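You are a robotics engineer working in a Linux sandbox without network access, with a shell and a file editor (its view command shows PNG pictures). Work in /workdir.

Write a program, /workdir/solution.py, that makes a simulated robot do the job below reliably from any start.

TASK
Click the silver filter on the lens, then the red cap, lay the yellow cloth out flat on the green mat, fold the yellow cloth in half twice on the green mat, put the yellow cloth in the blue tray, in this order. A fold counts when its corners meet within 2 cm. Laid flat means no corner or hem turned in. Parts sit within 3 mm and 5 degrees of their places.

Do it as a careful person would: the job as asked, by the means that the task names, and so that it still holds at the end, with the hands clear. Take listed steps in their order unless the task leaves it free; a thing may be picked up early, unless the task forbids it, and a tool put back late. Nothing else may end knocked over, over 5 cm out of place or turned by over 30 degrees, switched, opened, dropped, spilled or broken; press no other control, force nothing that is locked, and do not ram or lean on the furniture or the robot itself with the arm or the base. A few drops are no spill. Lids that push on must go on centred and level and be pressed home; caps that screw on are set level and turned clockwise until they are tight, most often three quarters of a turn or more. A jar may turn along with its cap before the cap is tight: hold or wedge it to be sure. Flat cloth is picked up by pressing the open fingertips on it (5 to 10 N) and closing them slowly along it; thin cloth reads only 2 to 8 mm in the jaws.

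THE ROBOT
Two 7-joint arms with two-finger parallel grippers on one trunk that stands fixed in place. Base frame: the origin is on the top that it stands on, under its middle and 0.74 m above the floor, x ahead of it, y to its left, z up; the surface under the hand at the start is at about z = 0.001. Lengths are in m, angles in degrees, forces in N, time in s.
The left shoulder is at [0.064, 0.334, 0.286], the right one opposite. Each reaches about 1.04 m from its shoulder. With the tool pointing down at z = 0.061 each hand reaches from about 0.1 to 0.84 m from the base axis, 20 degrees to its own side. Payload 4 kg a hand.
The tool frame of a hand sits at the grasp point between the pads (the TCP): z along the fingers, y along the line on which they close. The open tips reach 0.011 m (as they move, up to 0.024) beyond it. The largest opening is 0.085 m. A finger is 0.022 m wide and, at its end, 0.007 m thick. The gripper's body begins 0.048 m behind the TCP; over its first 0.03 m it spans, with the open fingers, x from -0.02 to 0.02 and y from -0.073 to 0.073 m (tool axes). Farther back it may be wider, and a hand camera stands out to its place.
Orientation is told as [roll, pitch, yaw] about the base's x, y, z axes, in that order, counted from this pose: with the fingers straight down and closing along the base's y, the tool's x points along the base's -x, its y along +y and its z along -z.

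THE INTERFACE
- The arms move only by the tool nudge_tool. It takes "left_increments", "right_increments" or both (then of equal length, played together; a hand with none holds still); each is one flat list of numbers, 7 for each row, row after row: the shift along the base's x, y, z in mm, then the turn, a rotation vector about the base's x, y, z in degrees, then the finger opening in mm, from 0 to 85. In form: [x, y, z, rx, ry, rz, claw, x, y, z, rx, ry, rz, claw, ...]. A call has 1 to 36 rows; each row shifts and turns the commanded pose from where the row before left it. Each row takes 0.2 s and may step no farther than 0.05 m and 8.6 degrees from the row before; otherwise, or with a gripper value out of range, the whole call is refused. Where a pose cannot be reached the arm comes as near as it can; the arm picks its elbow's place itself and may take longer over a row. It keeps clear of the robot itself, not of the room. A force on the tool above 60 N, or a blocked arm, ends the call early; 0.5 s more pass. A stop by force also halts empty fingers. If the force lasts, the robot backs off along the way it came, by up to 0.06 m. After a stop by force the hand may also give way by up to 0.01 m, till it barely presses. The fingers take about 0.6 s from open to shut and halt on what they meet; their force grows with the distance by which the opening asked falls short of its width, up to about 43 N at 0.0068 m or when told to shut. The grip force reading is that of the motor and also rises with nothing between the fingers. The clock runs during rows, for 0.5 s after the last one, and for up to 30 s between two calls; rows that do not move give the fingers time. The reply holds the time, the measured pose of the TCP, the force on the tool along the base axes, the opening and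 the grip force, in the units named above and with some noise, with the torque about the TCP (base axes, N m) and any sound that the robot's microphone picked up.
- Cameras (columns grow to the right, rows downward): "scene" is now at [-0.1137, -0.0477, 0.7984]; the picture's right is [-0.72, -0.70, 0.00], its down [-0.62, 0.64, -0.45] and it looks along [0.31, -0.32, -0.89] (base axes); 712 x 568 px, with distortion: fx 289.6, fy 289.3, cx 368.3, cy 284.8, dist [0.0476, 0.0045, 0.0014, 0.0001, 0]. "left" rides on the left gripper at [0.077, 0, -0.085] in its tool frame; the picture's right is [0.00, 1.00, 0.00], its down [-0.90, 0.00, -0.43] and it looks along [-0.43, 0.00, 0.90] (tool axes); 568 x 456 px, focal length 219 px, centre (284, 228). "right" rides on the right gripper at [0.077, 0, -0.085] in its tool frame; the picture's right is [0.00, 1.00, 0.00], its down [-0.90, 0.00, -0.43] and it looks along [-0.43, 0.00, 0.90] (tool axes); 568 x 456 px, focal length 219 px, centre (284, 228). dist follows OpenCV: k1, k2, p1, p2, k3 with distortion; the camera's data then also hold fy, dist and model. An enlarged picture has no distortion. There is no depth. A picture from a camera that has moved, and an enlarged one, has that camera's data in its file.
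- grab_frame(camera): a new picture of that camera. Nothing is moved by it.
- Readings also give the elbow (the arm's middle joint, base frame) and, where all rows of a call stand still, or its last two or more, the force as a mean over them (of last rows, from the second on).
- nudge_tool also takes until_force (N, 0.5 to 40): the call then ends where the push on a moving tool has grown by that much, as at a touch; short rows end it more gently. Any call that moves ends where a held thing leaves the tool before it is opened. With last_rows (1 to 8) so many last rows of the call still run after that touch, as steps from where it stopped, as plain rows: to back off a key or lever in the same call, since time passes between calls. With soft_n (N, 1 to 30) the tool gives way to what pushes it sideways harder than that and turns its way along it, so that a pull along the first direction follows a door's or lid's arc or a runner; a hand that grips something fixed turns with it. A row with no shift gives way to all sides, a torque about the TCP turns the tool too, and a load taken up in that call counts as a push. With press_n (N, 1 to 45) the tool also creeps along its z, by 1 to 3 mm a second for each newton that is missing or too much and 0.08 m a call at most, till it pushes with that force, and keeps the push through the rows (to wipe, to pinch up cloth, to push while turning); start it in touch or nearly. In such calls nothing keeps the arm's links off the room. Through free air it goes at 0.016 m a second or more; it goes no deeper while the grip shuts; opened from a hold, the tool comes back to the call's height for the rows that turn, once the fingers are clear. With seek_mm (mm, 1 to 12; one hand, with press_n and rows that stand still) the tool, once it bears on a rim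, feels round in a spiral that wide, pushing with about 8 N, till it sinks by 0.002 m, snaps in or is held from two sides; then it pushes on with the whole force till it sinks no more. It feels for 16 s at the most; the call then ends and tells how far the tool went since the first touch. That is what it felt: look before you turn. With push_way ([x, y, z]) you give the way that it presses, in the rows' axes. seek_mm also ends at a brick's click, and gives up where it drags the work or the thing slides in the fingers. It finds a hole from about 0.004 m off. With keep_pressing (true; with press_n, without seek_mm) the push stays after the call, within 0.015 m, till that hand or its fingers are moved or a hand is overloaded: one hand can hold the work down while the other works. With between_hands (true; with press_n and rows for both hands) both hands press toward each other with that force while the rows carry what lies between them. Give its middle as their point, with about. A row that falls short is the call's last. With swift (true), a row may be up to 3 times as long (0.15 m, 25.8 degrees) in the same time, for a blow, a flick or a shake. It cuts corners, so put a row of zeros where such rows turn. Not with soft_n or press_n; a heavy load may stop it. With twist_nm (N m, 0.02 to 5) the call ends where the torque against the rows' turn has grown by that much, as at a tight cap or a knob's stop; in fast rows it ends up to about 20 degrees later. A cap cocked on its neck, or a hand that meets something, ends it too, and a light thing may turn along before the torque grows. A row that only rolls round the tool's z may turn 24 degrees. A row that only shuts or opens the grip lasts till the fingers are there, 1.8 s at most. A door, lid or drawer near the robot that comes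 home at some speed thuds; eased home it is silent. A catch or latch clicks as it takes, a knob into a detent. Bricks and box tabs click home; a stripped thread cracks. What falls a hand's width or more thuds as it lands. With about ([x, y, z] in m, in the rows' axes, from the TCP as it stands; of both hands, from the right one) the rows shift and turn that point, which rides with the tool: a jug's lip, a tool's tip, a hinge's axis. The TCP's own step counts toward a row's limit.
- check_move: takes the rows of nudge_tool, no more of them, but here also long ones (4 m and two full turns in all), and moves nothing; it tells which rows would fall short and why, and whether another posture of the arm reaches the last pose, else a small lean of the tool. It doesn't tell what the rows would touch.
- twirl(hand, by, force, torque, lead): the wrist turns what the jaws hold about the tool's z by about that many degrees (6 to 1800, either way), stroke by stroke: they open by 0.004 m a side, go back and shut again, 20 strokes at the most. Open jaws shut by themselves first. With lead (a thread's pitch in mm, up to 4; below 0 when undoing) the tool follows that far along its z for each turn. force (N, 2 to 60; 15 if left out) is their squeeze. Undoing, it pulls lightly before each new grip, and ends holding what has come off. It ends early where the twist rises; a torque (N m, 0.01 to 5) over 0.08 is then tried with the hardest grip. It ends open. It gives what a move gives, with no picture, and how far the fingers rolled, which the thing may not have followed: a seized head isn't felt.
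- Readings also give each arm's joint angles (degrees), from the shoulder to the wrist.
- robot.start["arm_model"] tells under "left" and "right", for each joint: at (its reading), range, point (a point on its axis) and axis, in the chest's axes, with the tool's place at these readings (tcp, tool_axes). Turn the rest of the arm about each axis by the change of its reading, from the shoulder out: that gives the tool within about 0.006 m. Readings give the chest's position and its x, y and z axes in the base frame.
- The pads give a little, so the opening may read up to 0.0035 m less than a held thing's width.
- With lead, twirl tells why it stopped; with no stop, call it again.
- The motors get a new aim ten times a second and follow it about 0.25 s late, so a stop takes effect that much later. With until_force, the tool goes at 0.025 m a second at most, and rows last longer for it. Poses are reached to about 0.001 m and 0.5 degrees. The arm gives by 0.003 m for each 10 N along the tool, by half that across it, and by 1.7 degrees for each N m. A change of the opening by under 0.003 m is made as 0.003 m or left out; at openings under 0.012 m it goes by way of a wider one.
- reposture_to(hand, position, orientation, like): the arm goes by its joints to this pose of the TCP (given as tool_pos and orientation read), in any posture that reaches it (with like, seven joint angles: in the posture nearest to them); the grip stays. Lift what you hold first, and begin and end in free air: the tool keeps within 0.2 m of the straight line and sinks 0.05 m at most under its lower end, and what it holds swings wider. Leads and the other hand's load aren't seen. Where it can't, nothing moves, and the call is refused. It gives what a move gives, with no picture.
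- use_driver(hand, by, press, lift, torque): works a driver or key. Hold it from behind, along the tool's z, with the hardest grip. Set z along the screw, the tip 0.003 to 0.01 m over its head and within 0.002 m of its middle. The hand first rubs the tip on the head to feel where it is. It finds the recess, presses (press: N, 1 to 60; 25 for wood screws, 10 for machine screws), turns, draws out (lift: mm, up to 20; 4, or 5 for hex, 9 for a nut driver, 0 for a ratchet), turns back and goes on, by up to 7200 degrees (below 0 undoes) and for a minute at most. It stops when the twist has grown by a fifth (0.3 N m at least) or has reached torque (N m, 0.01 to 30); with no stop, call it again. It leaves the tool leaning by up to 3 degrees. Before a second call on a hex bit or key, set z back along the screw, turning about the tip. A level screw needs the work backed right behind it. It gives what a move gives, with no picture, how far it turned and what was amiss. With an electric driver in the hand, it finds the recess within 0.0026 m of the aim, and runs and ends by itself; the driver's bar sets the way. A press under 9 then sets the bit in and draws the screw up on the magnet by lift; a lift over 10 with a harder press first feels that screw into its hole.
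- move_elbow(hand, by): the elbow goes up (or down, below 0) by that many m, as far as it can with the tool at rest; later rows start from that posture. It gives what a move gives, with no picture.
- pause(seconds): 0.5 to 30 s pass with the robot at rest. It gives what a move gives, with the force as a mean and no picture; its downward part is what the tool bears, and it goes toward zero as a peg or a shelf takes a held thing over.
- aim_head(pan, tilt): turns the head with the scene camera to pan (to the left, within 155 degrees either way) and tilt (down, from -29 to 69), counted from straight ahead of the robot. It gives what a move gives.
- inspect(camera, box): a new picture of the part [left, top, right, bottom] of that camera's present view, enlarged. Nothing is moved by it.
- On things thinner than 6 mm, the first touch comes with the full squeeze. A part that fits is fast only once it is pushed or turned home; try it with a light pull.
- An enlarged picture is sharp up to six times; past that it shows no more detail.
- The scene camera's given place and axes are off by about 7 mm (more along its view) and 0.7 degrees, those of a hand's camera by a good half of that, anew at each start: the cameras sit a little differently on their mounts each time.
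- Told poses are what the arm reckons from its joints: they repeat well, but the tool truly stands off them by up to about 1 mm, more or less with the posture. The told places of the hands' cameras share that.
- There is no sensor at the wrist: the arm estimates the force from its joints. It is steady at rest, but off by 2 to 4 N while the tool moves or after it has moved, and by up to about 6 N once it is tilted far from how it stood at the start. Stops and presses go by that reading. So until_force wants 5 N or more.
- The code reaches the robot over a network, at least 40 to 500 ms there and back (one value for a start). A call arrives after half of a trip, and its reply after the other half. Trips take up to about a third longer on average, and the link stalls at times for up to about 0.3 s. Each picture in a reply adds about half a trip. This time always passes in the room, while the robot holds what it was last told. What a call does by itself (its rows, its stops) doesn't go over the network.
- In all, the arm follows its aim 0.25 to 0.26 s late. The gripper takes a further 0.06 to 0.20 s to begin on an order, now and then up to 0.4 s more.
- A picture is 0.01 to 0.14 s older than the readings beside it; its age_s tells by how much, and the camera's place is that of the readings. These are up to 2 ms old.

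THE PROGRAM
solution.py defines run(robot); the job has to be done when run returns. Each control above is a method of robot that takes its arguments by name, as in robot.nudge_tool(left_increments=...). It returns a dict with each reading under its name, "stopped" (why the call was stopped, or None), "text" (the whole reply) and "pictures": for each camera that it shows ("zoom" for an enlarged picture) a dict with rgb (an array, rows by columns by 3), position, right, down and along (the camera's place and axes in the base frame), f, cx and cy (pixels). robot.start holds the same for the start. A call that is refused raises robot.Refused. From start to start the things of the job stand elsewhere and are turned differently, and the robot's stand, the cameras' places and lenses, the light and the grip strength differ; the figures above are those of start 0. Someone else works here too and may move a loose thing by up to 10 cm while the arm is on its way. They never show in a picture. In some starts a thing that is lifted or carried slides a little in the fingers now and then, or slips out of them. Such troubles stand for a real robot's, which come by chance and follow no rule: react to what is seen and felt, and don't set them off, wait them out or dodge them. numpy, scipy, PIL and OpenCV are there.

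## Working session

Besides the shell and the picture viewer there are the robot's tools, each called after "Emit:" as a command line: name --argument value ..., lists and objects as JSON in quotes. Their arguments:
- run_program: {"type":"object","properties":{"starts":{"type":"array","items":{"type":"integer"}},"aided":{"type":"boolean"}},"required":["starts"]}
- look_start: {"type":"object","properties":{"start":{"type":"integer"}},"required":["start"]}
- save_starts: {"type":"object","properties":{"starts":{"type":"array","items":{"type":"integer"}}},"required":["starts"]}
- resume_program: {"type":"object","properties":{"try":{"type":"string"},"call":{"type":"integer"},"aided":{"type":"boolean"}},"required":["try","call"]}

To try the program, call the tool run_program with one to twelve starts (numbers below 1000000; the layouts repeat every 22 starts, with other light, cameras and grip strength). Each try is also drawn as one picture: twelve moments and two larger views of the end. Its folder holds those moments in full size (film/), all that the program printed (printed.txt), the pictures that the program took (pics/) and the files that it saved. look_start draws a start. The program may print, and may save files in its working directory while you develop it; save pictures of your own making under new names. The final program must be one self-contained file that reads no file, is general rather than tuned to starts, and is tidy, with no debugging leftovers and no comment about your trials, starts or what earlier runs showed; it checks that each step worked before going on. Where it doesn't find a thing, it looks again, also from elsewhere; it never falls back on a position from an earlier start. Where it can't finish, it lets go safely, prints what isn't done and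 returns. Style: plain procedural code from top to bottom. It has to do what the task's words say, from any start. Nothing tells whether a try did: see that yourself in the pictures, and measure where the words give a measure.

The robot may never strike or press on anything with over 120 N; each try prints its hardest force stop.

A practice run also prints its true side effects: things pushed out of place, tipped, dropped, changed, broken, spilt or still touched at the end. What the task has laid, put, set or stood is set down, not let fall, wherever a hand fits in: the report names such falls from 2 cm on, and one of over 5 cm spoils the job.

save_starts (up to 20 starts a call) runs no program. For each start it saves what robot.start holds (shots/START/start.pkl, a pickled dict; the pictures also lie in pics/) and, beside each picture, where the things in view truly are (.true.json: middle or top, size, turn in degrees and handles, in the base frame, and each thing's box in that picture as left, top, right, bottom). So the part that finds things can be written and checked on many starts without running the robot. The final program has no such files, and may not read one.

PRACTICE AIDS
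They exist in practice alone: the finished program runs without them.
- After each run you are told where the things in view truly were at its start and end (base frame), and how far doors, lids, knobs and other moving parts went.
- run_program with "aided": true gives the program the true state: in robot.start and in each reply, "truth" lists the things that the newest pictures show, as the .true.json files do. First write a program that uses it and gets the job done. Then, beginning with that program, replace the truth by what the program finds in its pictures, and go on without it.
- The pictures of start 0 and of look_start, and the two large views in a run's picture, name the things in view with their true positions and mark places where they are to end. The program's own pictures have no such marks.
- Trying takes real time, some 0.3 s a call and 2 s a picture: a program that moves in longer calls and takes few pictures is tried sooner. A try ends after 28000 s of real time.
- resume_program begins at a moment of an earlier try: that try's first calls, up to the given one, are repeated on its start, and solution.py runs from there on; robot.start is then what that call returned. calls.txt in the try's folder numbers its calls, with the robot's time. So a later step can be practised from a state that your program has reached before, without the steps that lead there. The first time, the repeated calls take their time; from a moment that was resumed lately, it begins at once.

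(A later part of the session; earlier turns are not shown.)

```bash
cd /workdir && cat dev/mk.sh dev/x.sh && cat dev/q50.py && echo ---- && cat dev/q49.py && echo ---- && cat dev/lg.py && ls dev | tr '\n' ' ' && cat dev/states.py
```

```text
#!/bin/bash
# mk.sh [experiment [run whose state is embedded]] : builds solution.py
cd /workdir
if [ -z "$1" ]; then cat src/*.py > solution.py; else cat src/*.py dev/dbg.py dev/$1.py > solution.py; fi
if [ -n "$2" ]; then python3 -c "
import zlib,base64,glob
print('STATE =', base64.b64encode(zlib.compress(open(glob.glob('runs/$2/**/state.pkl', recursive=True)[0],'rb').read())))" >> solution.py; fi
if [ -n "$3" ]; then echo "$3" >> solution.py; fi
python3 -m py_compile solution.py
#!/bin/bash
cd /workdir; dev/mk.sh q49 "" "OPTS = dict($2)"; python3 dev/states.py $1; date +%T
import builtins, sys
def print(*a, **k):
    with open('log.txt', 'a') as f: builtins.print(*a, **k, file=f)
G = {}
def corners():
    t = truth(robot.grab_frame(camera='scene')); return t and np.array(t['own_corners'])
def rel(c, o): return '%d,%d' % (1000 * (c[:2] - o[:2]) @ G['way'], 1000 * (c[:2] - o[:2]) @ unit(squared(0, heading(G['way']) + 90))) + (',%d' % (1000 * c[2]))
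def stage(tag):
    C = corners()
    if C is None or 'idx' not in G: return print('  S', tag, None)
    Tf, Bf, Bh, Th = C[G['idx']]; h = where('left')
    if tag == 'strip': print('  S strip f', rel(Tf, Bf), 'h', rel(Th, Bh))
    elif tag == 'grip': print('  S grip T', rel(Th, h), 'B', rel(Bh, h), 'f', rel(Tf, Bf))
    elif tag in ('J1', 'J2', 'J3'): print('  S', tag, rel(Tf, Bf), '@' + rel(Bf, G['origin']))
    elif tag == 'seen': print('  S seen Tf', rel(Tf, G['left']), 'Bf', rel(Bf, G['left']))
    else: print('  S', tag, 'Tf', rel(Tf, G['aim']), 'Bf', rel(Bf, G['aim']), 'Bh', rel(Bh, G['aim']), 'Th', rel(Th, G['aim']))
_carry = carry
def carry(goals, *a, **k):
    f = sys._getframe(1); L = f.f_locals
    if f.f_code.co_name == 'fold_again' and 'tries' not in L:
        G.update(origin=L['origin'], way=L['way']); stage('grip')
        _carry(goals[:3]); stage('J1'); _carry(goals[3:6]); stage('J2'); _carry(goals[6:]); stage('J3')
    else: _carry(goals, *a, **k)
_hover = hover
def hover(poses):
    f = sys._getframe(3); L = f.f_locals
    if f.f_code.co_name == 'fold_again':
        C = corners(); G.update(way=L['way'])
        if C is not None and 'T' in G:
            key = lambda i: C[i, :2] @ L['way']; T = sorted(G['T'], key=key); B = sorted(set(range(4)) - set(T), key=key)
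            G['idx'] = [T[0], B[0], B[1], T[1]]; stage('strip')
    _hover(poses)
_lay_down = lay_hem
def lay_hem(*a):
    f = sys._getframe(1); L = f.f_locals
    if f.f_code.co_name == 'fold_once':
        C = corners()
        if C is not None: G['T'] = list(np.argsort(C[:, 2])[2:])
        G.pop('aim', None)
    else: G.update(aim=L['aim'], left=L['left']); stage('seen'); print('  S hem', round(heading(L['left'] - L['right'])), mm(L['lower']) if length(L['lower']) < 0.1 else 'X')
    _lay_down(*a)
_clear = clear_hands
def clear_hands():
    if sys._getframe(1).f_code.co_name == 'lay_hem' and 'aim' in G: stage('patted'); picture('left', [*G['aim'], 0], 2)
    _clear()
_see_corner = see_corner
def see_corner(pic, near, outward):
    c, f = _see_corner(pic, near, outward)
    print('  FLAW', '%d' % (min(1000 * length(f), 99)))
    return c, f
_run = run
def run(r):
    global robot, BITE, OVER
    if SPLIT and int(r.start['pictures']['scene']['rgb'].sum()) % 2: BITE, OVER = 0.057, 0.034
    print(BITE)
    watch_cloth(LIMIT); trace('lies_in_tray')
    try:
        if FULL:
            trace('click_on', lambda res, n, *_: n + ' #%d' % CALLS[0]); _run(Counting(r))
        else:
            begin(r); survey(); bench['lens'] = find_part('lens', bench['pics']); put_cloth_away([])
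    except KeyError: print('LIMIT')
    tcs('end')
----
def free(tag):
    t = truth(robot.grab_frame(camera='scene'))
    if not t: return print(tag, None, end=' ')
    E = np.array(t['own_corners'])[IDX]
    print('%s:y%d z%d,%d(%d,%d)' % (tag, 1000 * (E[1, :2] - ORIGIN) @ WAY, *mm(E[:2, 2]), 1000 * (E[0, :2] - E[1, :2]) @ WAY, 1000 * (E[0, 0] - E[1, 0])), end=' ')
def order_corners():
    global IDX, WAY
    C = np.array(truth(robot.grab_frame(camera='scene'))['own_corners']); WAY = np.array([0, np.sign(bench['tray'][1] - bench['lane'])])
    k = np.argsort(-C[:, :2] @ WAY); a = sorted(k[:2], key=lambda i: C[i, 2]); other_end = lambda i: [j for j in k[2:] if (j - i) % 2][0]
    IDX = [a[1], a[0], other_end(a[0]), other_end(a[1])]
def held(tag):
    t = truth(robot.grab_frame(camera='scene')); E = np.array(t['own_corners'])[IDX]; h = where('left')
    print(tag, ' '.join('%d,%d,%d' % (1000 * (c[:2] - h[:2]) @ WAY, 1000 * (c[0] - h[0]), 1000 * (c[2] - h[2])) for c in E[[3, 2]]), [round(1e4 * readings[h + '_gripper_width']) for h in HANDS], end=' ')
def follow(origin, way, steps):
    _, half, yaws = held_line()
    half = length(half) * direction(half - (half @ way) * way)
    yaws = {hand: yaw + wrapped(4 * (heading(half) - yaw)) / 4 for hand, yaw in yaws.items()}
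    return [abreast(origin + ahead * way, z, half, yaws, *width) for ahead, z, *width in steps]
def run(r):
    global ORIGIN, WAY
    begin(r); restore_any(); order_corners()
    P = dict(bite=46, open=54, d=30, jz=285, ox=28, z=16, pat=12); P.update(OPTS); print(OPTS)
    globals()['cloth_has_moved'] = lambda: False
    near, far, out = np.array([0.277, -0.209]), np.array([0.449, -0.224]), unit(-1)
    C = np.array(truth(robot.grab_frame(camera='scene'))['own_corners'])[IDX]
    out = direction(C[1, :2] - C[2, :2]); out = unit(heading(out) + 90); way = unit(heading(out) + 90); along = direction(far - near); hw = unit(heading(along) + 90)
    spots = {'right': (near + 0.028 * along - 0.046 * hw, -hw, 0), 'left': (far - P['d'] / 1000 * way - P['bite'] / 1000 * out, -out, 0)}
    cost, poses = plan_pinches({h: (s[0] - 0.015 * s[1], *s[1:]) for h, s in spots.items()})
    poses = {h: placed(p, spots[h][0]) for h, p in poses.items()}; print(round(cost, 1), [rp(p) for p in poses.values()])
    origin = (poses['left'] + poses['right'])[:2] / 2 + 0.046 * way; ORIGIN, WAY = origin, way
    pinch(poses, hem_ways(spots), P['open'], 2)
    shot = lambda: [picture('left', where('left')[:3], 2), picture('right', where('left')[:3] - [0, 0, 0.03], 1.5)]
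    shot(); held('pinched'); print()
    z = P['jz'] / 1000
    carry(follow(origin, way, [(-0.07, 0.04), (-0.15, 0.2), (0.06, z)])); free('J1'); shot(); print(rp(where('left')), rp(where('right')))
    carry(follow(origin, way, [(-0.015, z + 0.002), (-0.1, z - 0.015), (-0.25, 0.18)])); free('J2')
    carry(follow(origin, way, [(-0.225, 0.135), (-0.15, 0.105)])); held('held'); picture('right'); picture('left')
    C = np.array(truth(robot.grab_frame(camera='scene'))['own_corners'])[IDX]; e = C[:2, :2].mean(0)
    landing = e - P['d'] / 1000 * way - (P['ox'] / 1000 + length(held_line()[1])) * out
    def all4(tag):
        C = np.array(truth(robot.grab_frame(camera='scene'))['own_corners'])[IDX]
        print('\n', tag, ' '.join('%d,%d,%d' % (1000 * (c[:2] - e) @ way, 1000 * (c[:2] - e) @ out, 1000 * c[2]) for c in C), end=' '); picture('left', [*e, 0], 2)
    carry(follow(landing, way, [(-0.07, 0.085), (-0.015, 0.03), (0, P['z'] / 1000)]))
    all4('landed'); print(rp(where('left')), rp(where('right')), end=''); outs = {'right': way, 'left': out}
    here = {h: where(h) for h in HANDS}
    let_go({h: -v for h, v in outs.items()}, lift=0.025); all4('released')
    guide([{h: [*(here[h][:2] + P['pat'] / 1000 * outs[h]), z, here[h][3], 6] for h in HANDS} for z in (0.035, 0.035, 0.035, 0.016, 0.004, 0.004, 0.05)], 0.006); all4('patted')
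    print(); clear_hands(); look_down(0.3, bench['lane'] + 0.05)
----
import sys,glob,re,ast,numpy as np,itertools,os
def gaps(C,pairs): 
    C=np.array(C); return '%d/%d'%(max(np.linalg.norm((C[i]-C[j])[:2]) for i,j in pairs),max(np.linalg.norm(C[i]-C[j]) for i,j in pairs))
def g(C,op):
    if op is None: return ''
    if op<0.33: return gaps(C,list(itertools.combinations(range(4),2)))
    if 0.45<op<0.56: return min((gaps(C,p) for p in ([(0,1),(2,3)],[(0,3),(1,2)])),key=lambda s:int(s.split('/')[0]))
    return ''
for R in sorted(glob.glob('/workdir/runs/%s_*'%sys.argv[1]),key=lambda r:int(r.split('start')[1])):
    f=R+'/log.txt'; out=[]
    if not os.path.exists(f): f=R+'/printed.txt'
    for l in open(f):
        l=l.strip()
        m=re.search(r'see_cloth (#\d+ )?\(a([\d.]+),\[.*?\],(.*)\)$',l)
        if m:
            t=ast.literal_eval(m[3]); out.append('%s%s'%((m[1] or '').strip()+':',m[2][:4])+(('<%s>'%g(t[1],t[0])).replace('<>','') if t else '')); continue
        m=re.match(r'TRUE (\w+) (\S+) (\S+)',l)
        if m and m[1] in ('landed','released','pinched','hanging','laid','down'): continue
        if m: out.append(m[1]+('<%s>'%g(ast.literal_eval(m[2]),float(m[3])) if m[2]!='None' else '?')); continue
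        m=re.match(r'(draw_open|lay_out|fold|into_tray|untwist) \[.*?\] (.*)',l)
        if m: out.append(m[1][0].upper()+re.sub(r'\[\d+(, \d+)?\]| ','',m[2])[:90].replace("miss['left']",'ml').replace("miss['right']",'mr').replace("miss['right','left']",'mb')); continue
        if l.startswith('FLAW'): out.append(l.split()[1]); continue
        if l.startswith('ELBOW'): out.append('e'+l.split()[1]); continue
        if l.startswith(('HANDS','TRUE [')): continue
        if l.startswith('!'):
            if "['heard: snap']" in l or "['hardest press" in l: continue
            out.append('!{'+re.sub(r'stopped in row|; the commanded.*|hand|the ','',l[l.index('['):])[2:90].strip()+'}'); continue
        if 'click_on' in l: out.append(l.split()[2][0]+l.split()[3]); continue
        out.append('{'+re.sub(r'\[\(\[.*','',l)[:100]+'}')
    print(R.split('start')[1]+'|',' '.join(out))
base.py c1.py c2.py dbg.py ds.py e1.py e10.py e11.py e12.py e13.py e14.py e15.py e16.py e17.py e18.py e19.py e2.py e20.py e21.py e22.py e3.py e4.py e5.py e6.py e7.py e8.py e9.py e_cloth_v1.py e_cloth_v2.py e_flip64.py ev.py ev2.py ev3.py f1.py f1b.py fs.py fs1.py kin.py last.sh lay.py lg.py load.py lowv.py m1.py m2.py m3.py map.py mk.sh mock.py mont.py outl.py p1.py p2.py p3.py p4.py q1.py q10.py q11.py q12.py q13.py q14.py q15.py q16.py q17.py q18.py q19.py q2.py q20.py q21.py q22.py q23.py q24.py q25.py q26.py q27.py q28.py q29.py q3.py q30.py q31.py q32.py q33.py q34.py q35.py q36.py q37.py q38.py q39.py q4.py q40.py q41.py q42.py q43.py q44.py q45.py q46.py q47.py q48.py q49.py q5.py q50.py q6.py q7.py q8.py q9.py show.sh src_v1 src_v3 src_v4 src_v5 src_v6 src_v7 src_v8 src_v9 st.py states.py t1.py t10.py t11.py t12.py t13.py t14.py t15.py t2.py t20.py t21.py t22.py t23.py t24.py t25.py t26.py t3.py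 t30.py t31.py t32.py t4.py t5.py t6.py t7.py t8.py t9.py tv.py v.py w.py x.sh x1.py z.sh zs.sh # states.py RUN_startN ... : appends a STATES table to solution.py
import sys,zlib,base64,pickle
T=[]
for r in sys.argv[1:]:
    b,m=pickle.load(open('/workdir/runs/%s/state.pkl'%r,'rb')); b.pop('views',0); b.pop('scene',0); T.append((b,m))
open('/workdir/solution.py','a').write('\nSTATES = %r\n'%base64.b64encode(zlib.compress(pickle.dumps(T))))
```

```bash
cd /workdir && cat src/b_camera.py && sed -n 1,140p src/c_parts.py
```

```text
# ---------------------------------------------------------------- cameras

MAT_Z = 0.002
mounts = {name: np.zeros(6) for name in ('scene',) + HANDS}


def picture(name, aim=None, zoom=1.0):
    """A new picture of a camera, enlarged round the point `aim` if one is given."""
    if aim is None:
        return dict(robot.grab_frame(camera=name)['pictures'][name], name=name)
    pose = where(name)
    axes = tool_axes(pose)
    x, y, z = axes.T @ (np.asarray(aim) - pose[:3]) + [-0.077, 0, 0.085 + TCP_TO_TIP]
    size = np.array([568, 456])
    middle = size / 2 + 219 * np.array([y, -0.9 * x - 0.43 * z]) / max(0.9 * z - 0.43 * x, 0.01)
    corner = np.clip(middle - size / zoom / 2, 0, size - size / zoom)
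    box = [int(v) for v in (*corner, *(corner + size / zoom))]
    return dict(robot.inspect(camera=name, box=box)['pictures']['zoom'], name=name)


def camera_pose(pic, mount=None):
    """Place and axes of the camera, corrected for how it really sits on its mount."""
    mount = mounts[pic['name']] if mount is None else mount
    axes = np.column_stack([pic['right'], pic['down'], pic['along']])
    return pic['position'] + axes @ mount[:3], axes @ Rotation.from_rotvec(mount[3:]).as_matrix()


def radial_stretch(pic, flat):
    k1, k2 = pic.get('dist', (0, 0))[:2]
    r2 = np.sum(flat ** 2, axis=-1, keepdims=True)
    return 1 + k1 * r2 + k2 * r2 ** 2


def to_pixels(pic, points):
    place, axes = camera_pose(pic)
    seen = (np.asarray(points) - place) @ axes
    flat = np.clip(seen[..., :2] / np.maximum(seen[..., 2:], 1e-3), -3, 3)
    return flat * radial_stretch(pic, flat) * pic['f'] + [pic['cx'], pic['cy']] - 0.5


def to_plane(pic, pixels, z, mount=None):
    """Where the rays of these pixels meet the level plane at height z."""
    bent = (np.asarray(pixels) + 0.5 - [pic['cx'], pic['cy']]) / pic['f']
    flat = bent
    for _ in range(5 if 'dist' in pic else 0):
        flat = bent / radial_stretch(pic, flat)
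    place, axes = camera_pose(pic, mount)
    rays = flat @ axes[:, :2].T + axes[:, 2]
    return place[:2] + rays[..., :2] * (z - place[2]) / np.minimum(rays[..., 2:], -1e-3)


def sample(pic, points, image=None):
    """Colours (or another image's values) at a grid of points; black where the picture ends."""
    pixels = to_pixels(pic, points).astype(np.float32)
    return cv2.remap(pic['rgb'] if image is None else image, pixels[..., 0], pixels[..., 1], cv2.INTER_LINEAR)


def in_view(pic, points):
    """Whether the points lie in the picture, clear of the camera's own open gripper."""
    pixels = to_pixels(pic, points)
    inside = np.all((pixels > 1) & (pixels < np.array(pic['rgb'].shape[1::-1]) - 2), axis=-1)
    sideways, downward = np.moveaxis((pixels - [pic['cx'], pic['cy']]) / pic['f'], -1, 0)
    return inside & ((pic['name'] == 'scene') | (downward < np.where(np.abs(sideways) < 0.34, 0.66, 0.15)))


def grid(middle, half, cell, z):
    """Points of a level square; a cell's [column, row] counts along [x, y]."""
    steps = np.arange(-round(half / cell), round(half / cell) + 1) * cell
    x, y = np.meshgrid(middle[0] + steps, middle[1] + steps)
    return np.dstack([x, y, np.full_like(x, z)])


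def channels(rgb):
    return [channel.astype(np.float32) + 1 for channel in np.moveaxis(rgb, -1, 0)]


def is_green(rgb):
    r, g, b = channels(rgb)
    return (g > 1.12 * r) & (g > 1.04 * b) & (g > 35)


def is_yellow(rgb):
    r, g, b = channels(rgb)
    glaring = (g > 215) & (r > 0.88 * g) & (g - b > 0.8 * (r - b)) & (b < 0.82 * g)
    return glaring | (2 * g - r - b > 0.2 * g) & (r > 0.93 * g) & (b < 0.66 * g) & (g > 25)


def is_blue(rgb):
    r, g, b = channels(rgb)
    return (b > 1.45 * r) & (b > 1.15 * g) & (b > 35)


def is_red(rgb):
    r, g, b = channels(rgb)
    return (r > 1.6 * g) & (g < 1.28 * b) & (r > 90)


def is_wood(rgb):
    r, g, b = channels(rgb)
    return (r > 1.1 * g) & (r < 1.6 * g) & (g > 1.12 * b) & (2 * g - r - b < 0.18 * g) & (r > 70)


def is_bare(rgb):
    return is_wood(rgb) | is_green(rgb) | is_yellow(rgb)


def cleaned(mask, size):
    return cv2.morphologyEx(mask.astype(np.uint8), cv2.MORPH_OPEN, np.ones((size, size), np.uint8))


def largest_part(mask):
    count, labels, stats, _ = cv2.connectedComponentsWithStats(mask)
    return (labels == 1 + np.argmax(stats[1:, cv2.CC_STAT_AREA])).astype(np.uint8) if count > 1 else mask


# ---------------------------------------------------------------- mat, tray and the cameras' mounts

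def rectangle_around(points):
    """The smallest rectangle round the points: [x, y, turn within 45 degrees, length along x, along y]."""
    (x, y), (a, b), turn = cv2.minAreaRect(np.float32(points))
    quarters = round(turn / 90)
    return np.array([x, y, turn - 90 * quarters, *((b, a) if quarters % 2 else (a, b))])


def outside(rectangle, points):
    """How far the points lie outside the rectangle; negative inside."""
    offset = np.asarray(points) - rectangle[:2]
    along = np.abs(offset @ unit(rectangle[2])) - rectangle[3] / 2
    across = np.abs(offset @ unit(rectangle[2] + 90)) - rectangle[4] / 2
    return np.maximum(along, across)


def rough_mat(pics):
    points = grid((0.25, 0), 1.0, 0.004, MAT_Z)
    views = [sample(pic, points) for pic in pics]
    green = cleaned(np.any([is_green(view) for view in views], axis=0), 7)
    yellow = cleaned(np.any([is_yellow(view) for view in views], axis=0), 7)
    green &= largest_part(cv2.dilate(green | yellow, np.ones((9, 9), np.uint8)))
    return rectangle_around(points[green > 0][:, :2]) if green.sum() > 4000 else None


def mat_edge_pixels(pic):
    """Pixels, to a fraction, at which the green of the mat meets the wood."""
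    rgb = cv2.GaussianBlur(pic['rgb'], (0, 0), 0.8)
    r, g, b = channels(rgb)
    greenness = g - r
    green, wood = cleaned(is_green(rgb), 3) > 0, cleaned(is_wood(rgb), 3) > 0
    found = []
    for step in ((0, 1), (0, -1), (1, 0), (-1, 0)):
        def ahead(image, count):
            return np.roll(image, (-count * step[0], -count * step[1]), axis=(0, 1))
        level = (ahead(greenness, -3) + ahead(greenness, 4)) / 2
        here, there = greenness - level, ahead(greenness, 1) - level
        edge = ahead(green, -3) & ahead(wood, 4) & (here >= 0) & (there < 0)
        rows, columns = np.nonzero(edge[5:-5, 5:-5])
        part = (here / np.maximum(here - there, 1e-3))[rows + 5, columns + 5]
        found.append(np.column_stack([columns + 5 + step[1] * part, rows + 5 + step[0] * part]))
    return np.vstack(found)[::3]


def calibrate(pics, mat):
    """Finds the mounts, and the mat, for which all pictures agree on the mat's edges."""
    edges = [mat_edge_pixels(pic) for pic in pics]
    spread = np.concatenate([[0.007] * 3 + [0.012] * 3] + [[0.004] * 3 + [0.007] * 3] * 2)

    def misses(values, pic, pixels):
        mount = values[5:].reshape(3, 6)[list(mounts).index(pic['name'])]
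        return outside(values[:5], to_plane(pic, pixels, MAT_Z, mount))

    values = np.concatenate([mat, *mounts.values()])
    for gate in (0.04, 0.012, 0.003):
        kept = [(pic, edge[np.abs(misses(values, pic, edge)) < gate]) for pic, edge in zip(pics, edges)]

        def errors(values):
            edge_errors = [misses(values, pic, edge) * (0.3 if 'dist' in pic else 1) for pic, edge in kept]
            return np.concatenate(edge_errors + [0.001 * values[5:] / spread])
        scale = np.concatenate([[0.005, 0.005, 1, 0.005, 0.005], spread])
        values = least_squares(errors, values, loss='soft_l1', f_scale=gate / 4, x_scale=scale, max_nfev=15).x
    mounts.update(zip(mounts, values[5:].reshape(3, 6)))
    return values[:5]


# ---------------------------------------------------------------- finding the lens, the filter and the cap

SIZE = {'lens': (0.023, 0.066), 'filter': (0.025, 0.022), 'cap': (0.025, 0.014)}      # radius, height
RIMS = {      # radius, depth under the top, and the arc that shows well, counted from the side away from the camera
    'lens': [(0.0212, 0, -90, 90)],
    'filter': [(0.0185, 0, -180, 180), (0.0213, 0, -70, 70)],
    'cap': [(0.025, 0, -104, 104), (0.025, 0.014, 112, 248)]}


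def likeness(name, pic, places, top):
    """From 0 to 1: how well this picture shows the part at each of the places, with its top at this height."""
    radius, height = SIZE[name]
    around = np.array([unit(angle) for angle in range(0, 360, 30)])
    far = (places - pic['position'][:2]) @ around.T > 0

    def ring(size, z):
        points = np.dstack([places[:, None] + size * around, np.broadcast_to(z, far.shape)])
        return sample(pic, points)
    outline = np.where(far, top, 0.0)
    outer, inner = ring(radius + 0.009, outline), ring(radius - 0.008, np.where(far, top, top - height))
    light = np.median(outer.sum(axis=2), axis=1)[:, None]
    if name == 'cap':
        score = is_red(inner).mean(axis=1) * (1 - is_red(outer).mean(axis=1))
    elif name == 'lens':
        glass = ring(0.011, top).astype(float)
        tint = np.minimum(0.5 + (glass[..., 2] > 1.1 * glass[..., 0]).mean(axis=1), 1)
        score = (inner.sum(axis=2) < 0.5 * light).mean(axis=1) * tint * is_bare(outer).mean(axis=1)
    else:
        glass, rim = ring(0.011, top).astype(float), ring(radius - 0.003, top).astype(float)
        silver = (rim[..., 2] > 0.62 * rim[..., 0]) & (rim.sum(axis=2) > 0.85 * light) & ~is_green(rim)
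        score = (glass.sum(axis=2) < 0.7 * light).mean(axis=1) * silver.mean(axis=1) * is_bare(outer).mean(axis=1)
    return score * in_view(pic, np.column_stack([places, np.full(len(places), top)]))


def find_part(name, pics, near=(0.2, -0.1), within=0.6, top=None):
    """The place where the pictures show the part, or None."""
    top = SIZE[name][1] if top is None else top
    points = grid(near, within, 0.0025, top)
    blobs = 0
    for pic in pics:
        view = sample(pic, points)
        odd = np.float32(is_red(view) if name == 'cap' else ~is_bare(view) | (view.sum(axis=2) < 260))
        blobs += (cv2.blur(odd, (11, 11)) > 0.6) & (cv2.blur(odd, (41, 41)) < 0.65) & in_view(pic, points)
    places = points[blobs >= min(2, len(pics))][:32000, :2]
    if len(places) == 0:
        return None
    score = np.sort([likeness(name, pic, places, top) for pic in pics], axis=0)[-3:].mean(axis=0)
    best = (score > 0.9 * score.max()) & (np.linalg.norm(places - places[np.argmax(score)], axis=1) < 0.015)
    return places[best].mean(axis=0) if score.max() > 0.55 else None


def rim_centre(name, pic, near):
    """The exact middle of a part's top, near this point, or None; the rim's size tells how far away it is."""
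    cell, half = 0.00025, 0.04
    view = cv2.GaussianBlur(np.sqrt(sample(pic, grid(near, half, cell, near[2])).astype(np.float32)), (0, 0), 1.6)
    slopes = np.gradient(view, axis=(1, 0))
    camera = camera_pose(pic)[0]
    away = near - camera
    rim = np.array([[*unit(heading(away) + angle), radius, depth]
                    for radius, depth, first, last in RIMS[name] for angle in np.arange(first + 2, last, 4)])
    outward = rim[:, :2]
    marks = (away[:2] + rim[:, 2:3] * outward) * away[2] / (away[2] - rim[:, 3:]) - away[:2]

    best = np.array([0.0, 0.0, 1.0])      # shift along x and y, and scale
    for steps, step in (((16, 16, 4), (6e-4, 6e-4, 0.02)), ((4, 4, 5), (2e-4, 2e-4, 0.005)), ((3, 3, 4), (6e-5, 6e-5, 0.0012))):
        tries = best + np.mgrid[[slice(-n, n + 1) for n in steps]].reshape(3, -1).T * step
        cells = np.float32((tries[:, None, :2] + tries[:, None, 2:] * marks + half) / cell)
        across = sum(cv2.remap(slope, cells, None, cv2.INTER_CUBIC) * part[:, None] for slope, part in zip(slopes, outward.T))
        edges = np.linalg.norm(across, axis=2)
        pick = np.argmax(np.sqrt(edges).mean(axis=1))
        best = tries[pick]
    if np.mean(edges[pick] > 0.15) < 0.75:
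        return None
    return camera + (near + [best[0], best[1], 0] - camera) / best[2]


# ---------------------------------------------------------------- keeping clear

HAND_BALLS = np.array([      # x, y, z from the fingertips in the tool's axes, and radius
    [0, 0.04, -0.018, 0.012], [0, -0.04, -0.018, 0.012], [0, 0.046, -0.048, 0.014], [0, -0.046, -0.048, 0.014],
    [0, 0.052, -0.09, 0.02], [0, -0.052, -0.09, 0.02], [0, 0, -0.105, 0.036], [0, 0, -0.15, 0.042],
    [0, 0, -0.2, 0.046], [0, 0, -0.26, 0.046], [0, 0, -0.33, 0.048],
    [0.078, 0, -0.125, 0.028], [0.045, 0, -0.2, 0.045], [-0.034, 0, -0.128, 0.028]])


def column(bottom, top, radius):
    around = radius * np.array([[*unit(angle), 0] for angle in range(0, 360, 15)])
    return np.vstack([middle + around for middle in np.linspace(bottom, top, int(length(np.subtract(top, bottom)) / 0.01) + 1)])


def robot_surfaces():
    """Points on the camera mast and on the arms' feet."""
    plate = np.mgrid[-0.11:0.075:20j, -0.026:0.026:6j, 0.087:0.107:3j].reshape(3, -1).T
    feet = [column([*foot, 0], [*foot, 0.33], 0.048) for foot in FOOT.values()]
    return np.vstack([column([0, 0, 0], [0, 0, 0.045], 0.052), column([0, 0, 0.05], [0, 0, 0.08], 0.04), plate,
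                      column([0, 0, 0.11], [-0.1, 0, 0.75], 0.022), *feet])


def clutter(pics):
    """Points that may be filled by things on the bench: no picture sees the bare bench through them."""
    ground = grid((0.25, 0), 1.0, 0.01, 0)
    filled, found = ground[..., 0] > 0.02, []
    for z in np.arange(0.015, 0.14, 0.02):
        points = ground + z * UP
        filled &= ~np.any([is_bare(sample(pic, points)) & in_view(pic, points) for pic in pics], axis=0)
        found.append(points[filled])
    return np.vstack(found)


def strains(poses, obstacles):
    """For the hands' poses: numbers that grow as joints near their limits, and arms near obstacles or each other."""
    balls, found = [], []
    for hand, pose in poses.items():
        shoulder, elbow, wrist, excess = arm_points(hand, pose)
        outer = np.vstack([np.column_stack([pose[:3] + HAND_BALLS[:, :3] @ tool_axes(pose).T, HAND_BALLS[:, 3]]),
                           np.linspace([*wrist, 0.046], [*elbow, 0.05], 6)])
        gaps = obstacles.query(outer[:, :3], distance_upper_bound=0.1)[0] - outer[:, 3]
        found += [excess, np.maximum(1 - gaps / 0.03, 0) ** 1.5]
        balls.append(np.vstack([outer, np.linspace([*elbow, 0.05], [*shoulder, 0.05], 7)[1:]]))
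    if len(balls) == 2:
        a, b = balls
        gaps = np.linalg.norm(a[:, None, :3] - b[:, :3], axis=2) - a[:, 3:] - b[:, 3]
        found.append(np.maximum(1 - gaps.min(axis=1) / 0.045, 0) ** 1.5)
    return np.concatenate(found)


def crowding(hand, poses, obstacles):
    return sum(np.sum(strains({hand: pose}, obstacles) ** 2) for pose in poses)


def eased(wanted, before, obstacles):
    """The wanted poses, leant and turned no more than the joints and the room ask, and close to the poses before."""
    def with_change(change):
        return {hand: wanted[hand] + [0, 0, 0, *part] for hand, part in zip(wanted, change.reshape(-1, 3))}

    start = np.concatenate([[0, *(before[hand] - wanted[hand])[4:]] for hand in wanted])

    def errors(step):
```

```bash
cd /workdir && cat dev/dbg.py && sed -n 140,329p src/c_parts.py
```

```text
np.set_printoptions(precision=4, suppress=True, linewidth=200)
_play = play
def play(rows, **options):
    ok = _play(rows, **options)
    extra = [l for l in readings['text'].split('\n') if not l.startswith(('time', 'left_', 'right_', 'chest', 'head', 'left joints', 'right joints'))]
    extra = [e for e in extra if not e.startswith('hardest press')]
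    if [e for e in extra if not e.startswith("stops so")] and 'as much as was asked' not in extra[0]: print('   !', readings['time'], str([e for e in extra if not e.startswith("stops so")])[:200])
    return ok
def say(h, tag=''):
    r = readings
    print(tag, 't', r['time'], h, where(h), 'F', r[h + '_force'], 'w', r[h + '_gripper_width'], r[h + '_grip_force'], 'q', r[h + '_joint angles'])
def truth(r, name='yellow cloth'):
    for t in r.get('truth', []):
        if t['name'] == name: return t
def begin(r):
    global robot
    robot = Counting(r)
    note(robot.start if 'left_tool_pos' in robot.start else robot.pause(seconds=0.5))
    for h in HANDS: opening[h] = 0.0 if readings[h + '_grip_force'] > 5 else min(85.0, 1000 * readings[h + '_gripper_width'])
def trace(name, show=None):
    f = globals()[name]
    def w(*a, **k):
        r = f(*a, **k)
        print('  %.0f' % readings.get('time', 0), name, show(r, *a, **k) if show else r)
        return r
    globals()[name] = w
def tc(tag=''):
    t = truth(robot.grab_frame(camera='scene'))
    if t: print('  TRUE', tag, t['own_corners'], t['lies_open'], t['top_z'])
def rp(p): return [round(float(v), 3) for v in p[:3]] + [round(float(v)) for v in p[3:]]
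def hs(): return [(rp(where(h)), readings[h + '_gripper_width'], readings[h + '_grip_force']) for h in HANDS]
def quick_survey():
    pics = [dict(robot.start['pictures'][n], name=n) for n in ('scene', 'left', 'right')]
    park('left'); pics += [overhead('right', (0.3, -0.25), 90)]
    bench.update(mat=calibrate(pics, rough_mat(pics)), clutter=clutter(pics), pics=pics)
    bench['lens'] = np.array(truth(robot.start, 'zoom lens')['centre'][:2])
import pickle, zlib, base64
def save_state():
    pickle.dump(({k: v for k, v in bench.items() if k not in ('pics', 'views', 'scene')}, mounts), open('state.pkl', 'wb'))
def restore():
    b, m = pickle.loads(zlib.decompress(base64.b64decode(STATE)))
    bench.update(b, pics=[]); mounts.update(m)
def scene_zoom(p, mag=2.5):
    P = dict(robot.grab_frame(camera='scene')['pictures']['scene'], name='scene') if 'SC' not in globals() else SC
    globals()['SC'] = P
    u = to_pixels(P, np.array(p, float)); s = np.array([712, 568]) / mag
    c = np.clip(u - s / 2, 0, [712, 568] - s)
    t = truth(robot.inspect(camera='scene', box=[int(v) for v in (*c, *(c + s))]))
    if t: print('  TRUE', t['own_corners'], t['lies_open'], t['top_z'])
_T = Trouble
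class Trouble(_T):
    def __init__(s, m):
        super().__init__(m); print('  TROUBLE %.0f' % readings.get('time', 0), m, str(hs()).replace(' ', ''))
def mm(a): return (1000 * np.array(a)).round().astype(int).tolist()
def watch_cloth(limit=99):
    n = [0]
    def sc(O):
        t = truth(robot.grab_frame(camera='scene')); save_state()
        Q = quadrangle(O); n[0] += 1
        out = 'a%.3f' % area_of(O), mm(np.linalg.norm(Q - np.roll(Q, -1, 0), axis=1)), t and (t['lies_open'], mm(t['own_corners']))
        out = str(out).replace(' ', '').replace("'", '')
        if n[0] > limit: print('  see_cloth', out); raise KeyError
        return '#%d ' % CALLS[0] + out
    trace('see_cloth', lambda r: sc(r))
    _p = pinch
    def p(poses, *a):
        import sys
        f = sys._getframe(1); nm = f.f_code.co_name
        if nm == 'lay_along': nm = 'lay_out' if f.f_locals['track'][0][1] == 0.3 else 'draw_open'
        if nm.startswith('fold'): nm = 'fold'
        print('   ', nm, str([(*mm(q[:2]), *rp(q)[3:]) for q in poses.values()]).replace(' ', ''), ''.join('h' if np.any(v) else 'f' for v in a[0].values()) if nm in ('draw_open', 'untwist') else '', end=' ')
        _p(poses, *a); print([round(1e4 * readings[h + '_gripper_width']) for h in poses])
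    globals()['pinch'] = p
    _l = let_go
    def l(inw, width=46, lift=0.08, **o):
        if lift == 0.02: print('miss', list(inw), end=' ')
        _l(inw, width, lift, **o)
    globals()['let_go'] = l
    _d = put_cloth_down
    def d():
        import sys
        if not isinstance(sys.exc_info()[1], _T):
            import traceback; print('  REFUSED', sys.exc_info()[1], [f.name for f in traceback.extract_tb(sys.exc_info()[2])])
        _d()
    globals()['put_cloth_down'] = d
CALLS = [0]
class Counting:
    def __init__(s, r): s.r = r; s.start = r.start; s.Refused = r.Refused
    def __getattr__(s, n):
        def f(**k):
            out = getattr(s.r, n)(**k); CALLS[0] += 1
            return out
        return f
def tcs(tag=''):
    t = truth(robot.grab_frame(camera='scene'))
    print('  TRUE', tag, t and str(mm(t['own_corners'])).replace(' ', ''), t and t['lies_open'])
def restore_any():
    lens = np.array(truth(robot.grab_frame(camera='scene'), 'zoom lens')['centre'][:2])
    b, m = min(pickle.loads(zlib.decompress(base64.b64decode(STATES))), key=lambda s: length(s[0]['lens'] - lens))
    bench.update(b, pics=[]); mounts.update(m)
    def errors(step):
        return np.concatenate([(start + step) / 25, step / 40, strains(with_change(start + step), obstacles)])
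    return with_change(start + least_squares(errors, 0 * start, x_scale=10, xtol=1e-3, ftol=1e-3, max_nfev=30).x)


# ---------------------------------------------------------------- looking round

bench = {}      # the last look round: its pictures, the mat and the clutter; later also the lens
PARKED = {'right': np.array([0.36, -0.45, 0.3, 180, 0, 0]), 'left': np.array([0.33, 0.28, 0.33, 90, 0, 0])}


def set_opening(hand, width):
    move({hand: [gripping(where(hand), width)]})


def rise(hand, z=0.18):
    """Straight up, if the hand is lower than z."""
    pose = where(hand)
    if pose[2] < z - 0.005:
        move({hand: [at_height(pose, z)]})


def park(hand):
    rise(hand)
    if length(where(hand)[:3] - PARKED[hand][:3]) > 0.02:
        swing(hand, PARKED[hand])


def overhead(hand, place, yaw, z=0.3):
    """A picture of the open hand's camera, looking almost straight down on this place."""
    rise(hand)
    if opening[hand] < 85:
        set_opening(hand, 85)
    swing(hand, wound(hand, [*place, z, yaw, *(-20 * unit(yaw))]))
    return picture(hand)


def survey():
    """Looks over the whole bench with all three cameras."""
    park('left')
    pics = [overhead('right', (0.3, y), yaw) for y, yaw in ((-0.1, 90), (-0.42, 90), (-0.42, 270), (-0.12, 270))]
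    park('right')
    pics.append(picture('scene'))
    pics += [overhead('left', (0.3, y), yaw, 0.27) for y, yaw in ((-0.18, 90), (-0.18, 180), (-0.03, 250))]
    park('left')
    mat = rough_mat(pics)
    if mat is None:
        raise Trouble('the green mat is not in view')
    bench.update(mat=calibrate(pics, mat), clutter=clutter(pics), pics=pics)


# ---------------------------------------------------------------- clicking the parts on

STACK_TOP = {'lens': 0.066, 'filter': 0.078, 'cap': 0.082}      # height of the lens with the parts on it
BELOW = {'filter': 'lens', 'cap': 'filter'}
JAWS = 68


def backed_off(pose, back, aside=0.0):
    """The pose drawn back along the fingers and, by `aside`, away from the camera's side."""
    axes = tool_axes(pose)
    return pose - [*(back * axes[:, 2] + aside * axes[:, 0]), 0, 0, 0]


def placed(pose, place):
    return np.array([*place[:2], *pose[2:]])


def plan_carry(part, lens, shunned):
    """The hand, and its poses at the part and on the lens, that keep best clear; both lean alike, so the part stays level.

    `part` and `lens` are the fingertips' places; `shunned` lists yaws at which the hand did not get down to the part."""
    cap = find_part('cap', bench['pics'])
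    points = np.vstack([bench['clutter'], column([*lens[:2], 0], lens + 0.01 * UP, 0.025)]
                       + ([] if cap is None else [column([*cap, 0], [*cap, SIZE['cap'][1]], 0.025)]))

    def obstacles(place):
        return cKDTree(np.vstack([robot_surfaces(), points[np.linalg.norm(points[:, :2] - place[:2], axis=1) > 0.04]]))

    def options(hand, place, lean, aside, tree):
        tip = place + 0.011 * abs(np.sin(np.radians(lean))) * UP
        poses = [wound(hand, [*tip, yaw, *(lean * unit(yaw))]) for yaw in range(0, 360, 15)]
        costs = [crowding(hand, [pose, backed_off(pose, 0.08, aside), at_height(pose, 0.18)], tree) for pose in poses]
        return [(cost, pose) for cost, pose in zip(costs, poses) if cost < 4]

    at_part, at_lens = obstacles(part), obstacles(lens)
    plans = []
    for hand in HANDS:
        for lean in range(-20, 21, 4):
            puts = options(hand, lens, lean, 0.03, at_lens)
            for pick_cost, pick in options(hand, part, lean, 0.0, at_part):
                pick_cost += 3 * sum(abs(unit(pick[3]) @ unit(yaw)) > 0.85 for yaw in shunned)
                for put_cost, put in puts:
                    twist = abs(put[3] - azimuth(hand, put) - pick[3] + azimuth(hand, pick))
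                    cost = pick_cost + put_cost + (lean / 20) ** 2 + (twist / 150) ** 2 + 0.15 * (hand == 'left')
                    plans.append((cost, hand, pick, put))
    plans = sorted(plans, key=lambda plan: plan[0])[:60]
    on_the_way = [cost + crowding(hand, np.linspace(at_height(pick, 0.14), at_height(put, 0.14), 6)[1:-1], at_lens)
                  for cost, hand, pick, put in plans]
    if min(on_the_way, default=np.inf) > 8:
        raise Trouble('the part is out of reach')
    return plans[np.argmin(on_the_way)][1:]


def press_down(hand, force, rows):
    """Presses straight down for a while; tells whether something snapped in."""
    play({hand: [[0, 0, 0, 0, 0, 0, opening[hand]]] * rows}, press_n=force, push_way=[0, 0, -1])
    return 'snap' in readings['text']


def look_at(name, hand, near):
    return rim_centre(name, picture(hand, near, 3), np.array(near))


def holds_part(hand):
    return 0.042 < readings[hand + '_gripper_width'] < 0.056


def lower_gently(hand, pose):
    move({hand: [shifted(pose, z=0.03)]})
    move({hand: [pose]}, step=0.005, until_force=10)


def locate_parts(name):
    """The middles of the tops of this part and of the one that it goes on, from the last look round."""
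    below, pics = BELOW[name], bench['pics']
    lens = bench['lens'] if 'lens' in bench else find_part(below, pics, top=STACK_TOP[below])
    part = find_part(name, pics)
    if part is not None and lens is not None:
        return np.append(part, SIZE[name][1] + MAT_Z * (outside(bench['mat'], part) < 0)), np.append(lens, STACK_TOP[below])
    part = find_part(name, pics, top=STACK_TOP[name] + 0.003)
    if part is None:
        raise Trouble(f'the {name} or the lens is not in view')
    return np.append(part, STACK_TOP[name] + 0.003), np.append(part, STACK_TOP[below])


def click_on(name, shunned, half_hidden):
    height = SIZE[name][1] - 0.001
    part, lens = locate_parts(name)
    bench.pop('lens', None)
    hand, pick, put = plan_carry(part - height * UP, np.append(lens[:2], STACK_TOP[name] - height), shunned)
    park(other(hand))
    rise(hand)
    swing(hand, at_height(pick, 0.18))

    move({hand: [gripping(backed_off(pick, 0.08), JAWS)]})
    seen = look_at(name, hand, part)
    if seen is None and not half_hidden:
        raise Trouble(f'the {name} is no longer where it was')
    part = part if seen is None else seen
    pick = placed(pick, part)
    lower_gently(hand, pick)
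    set_opening(hand, 0)
    grip_to_top = part[2] - where(hand)[2]
    if not holds_part(hand):
        if where(hand)[2] > pick[2] + 0.006:
            shunned.append(pick[3])
        set_opening(hand, JAWS)
        raise Trouble(f'the fingers missed the {name}')

    over = backed_off(put, 0.08, 0.03)
    move({hand: [at_height(pick, 0.14), at_height(over, 0.14), over]}, step=0.025)
    held = look_at(name, hand, where(hand)[:3] + grip_to_top * UP) if holds_part(hand) else None
    lens = look_at(BELOW[name], hand, lens)
    if held is None or lens is None:
        if holds_part(hand):
            move({hand: [at_height(over, 0.14), at_height(pick, 0.14)]}, step=0.025)
            lower_gently(hand, shifted(pick, z=-0.001))
        set_opening(hand, JAWS)
        raise Trouble(f'the {name} has slipped or the lens has moved')
    put = shifted(where(hand), (lens - held)[:2], lens[2] - held[2] + SIZE[name][1])
    move({hand: [shifted(put, z=0.025), shifted(put, z=0.004)]}, step=0.015)
    snapped = press_down(hand, 24, 10)
    set_opening(hand, JAWS)

    put = placed(at_height(put, STACK_TOP[name]), lens)
    for presses in range(5):
        move({hand: [backed_off(put, 0.07)]})
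        top = look_at(name, hand, put[:3])
        if top is None or length((top - lens)[:2]) > 0.0035:
            raise Trouble(f'the {name} is not centred on the lens')
        if snapped:
            bench['lens'] = top[:2]
            return
        if presses == 4:
            raise Trouble(f'the {name} has not clicked home')
        low_corner = 0.008 * np.clip(put[4:] @ unit(put[3]) / 3, -1, 1) * unit(put[3])
        move({hand: [gripping(shifted(placed(put, top), low_corner, z), 36) for z in (0.04, 0.012)]})
        snapped = press_down(hand, 32, 12) or abs(where(hand)[2] - STACK_TOP[name]) < 0.003
        move({hand: [gripping(shifted(put, z=0.02), 36), gripping(shifted(put, z=0.03), JAWS)]})
```

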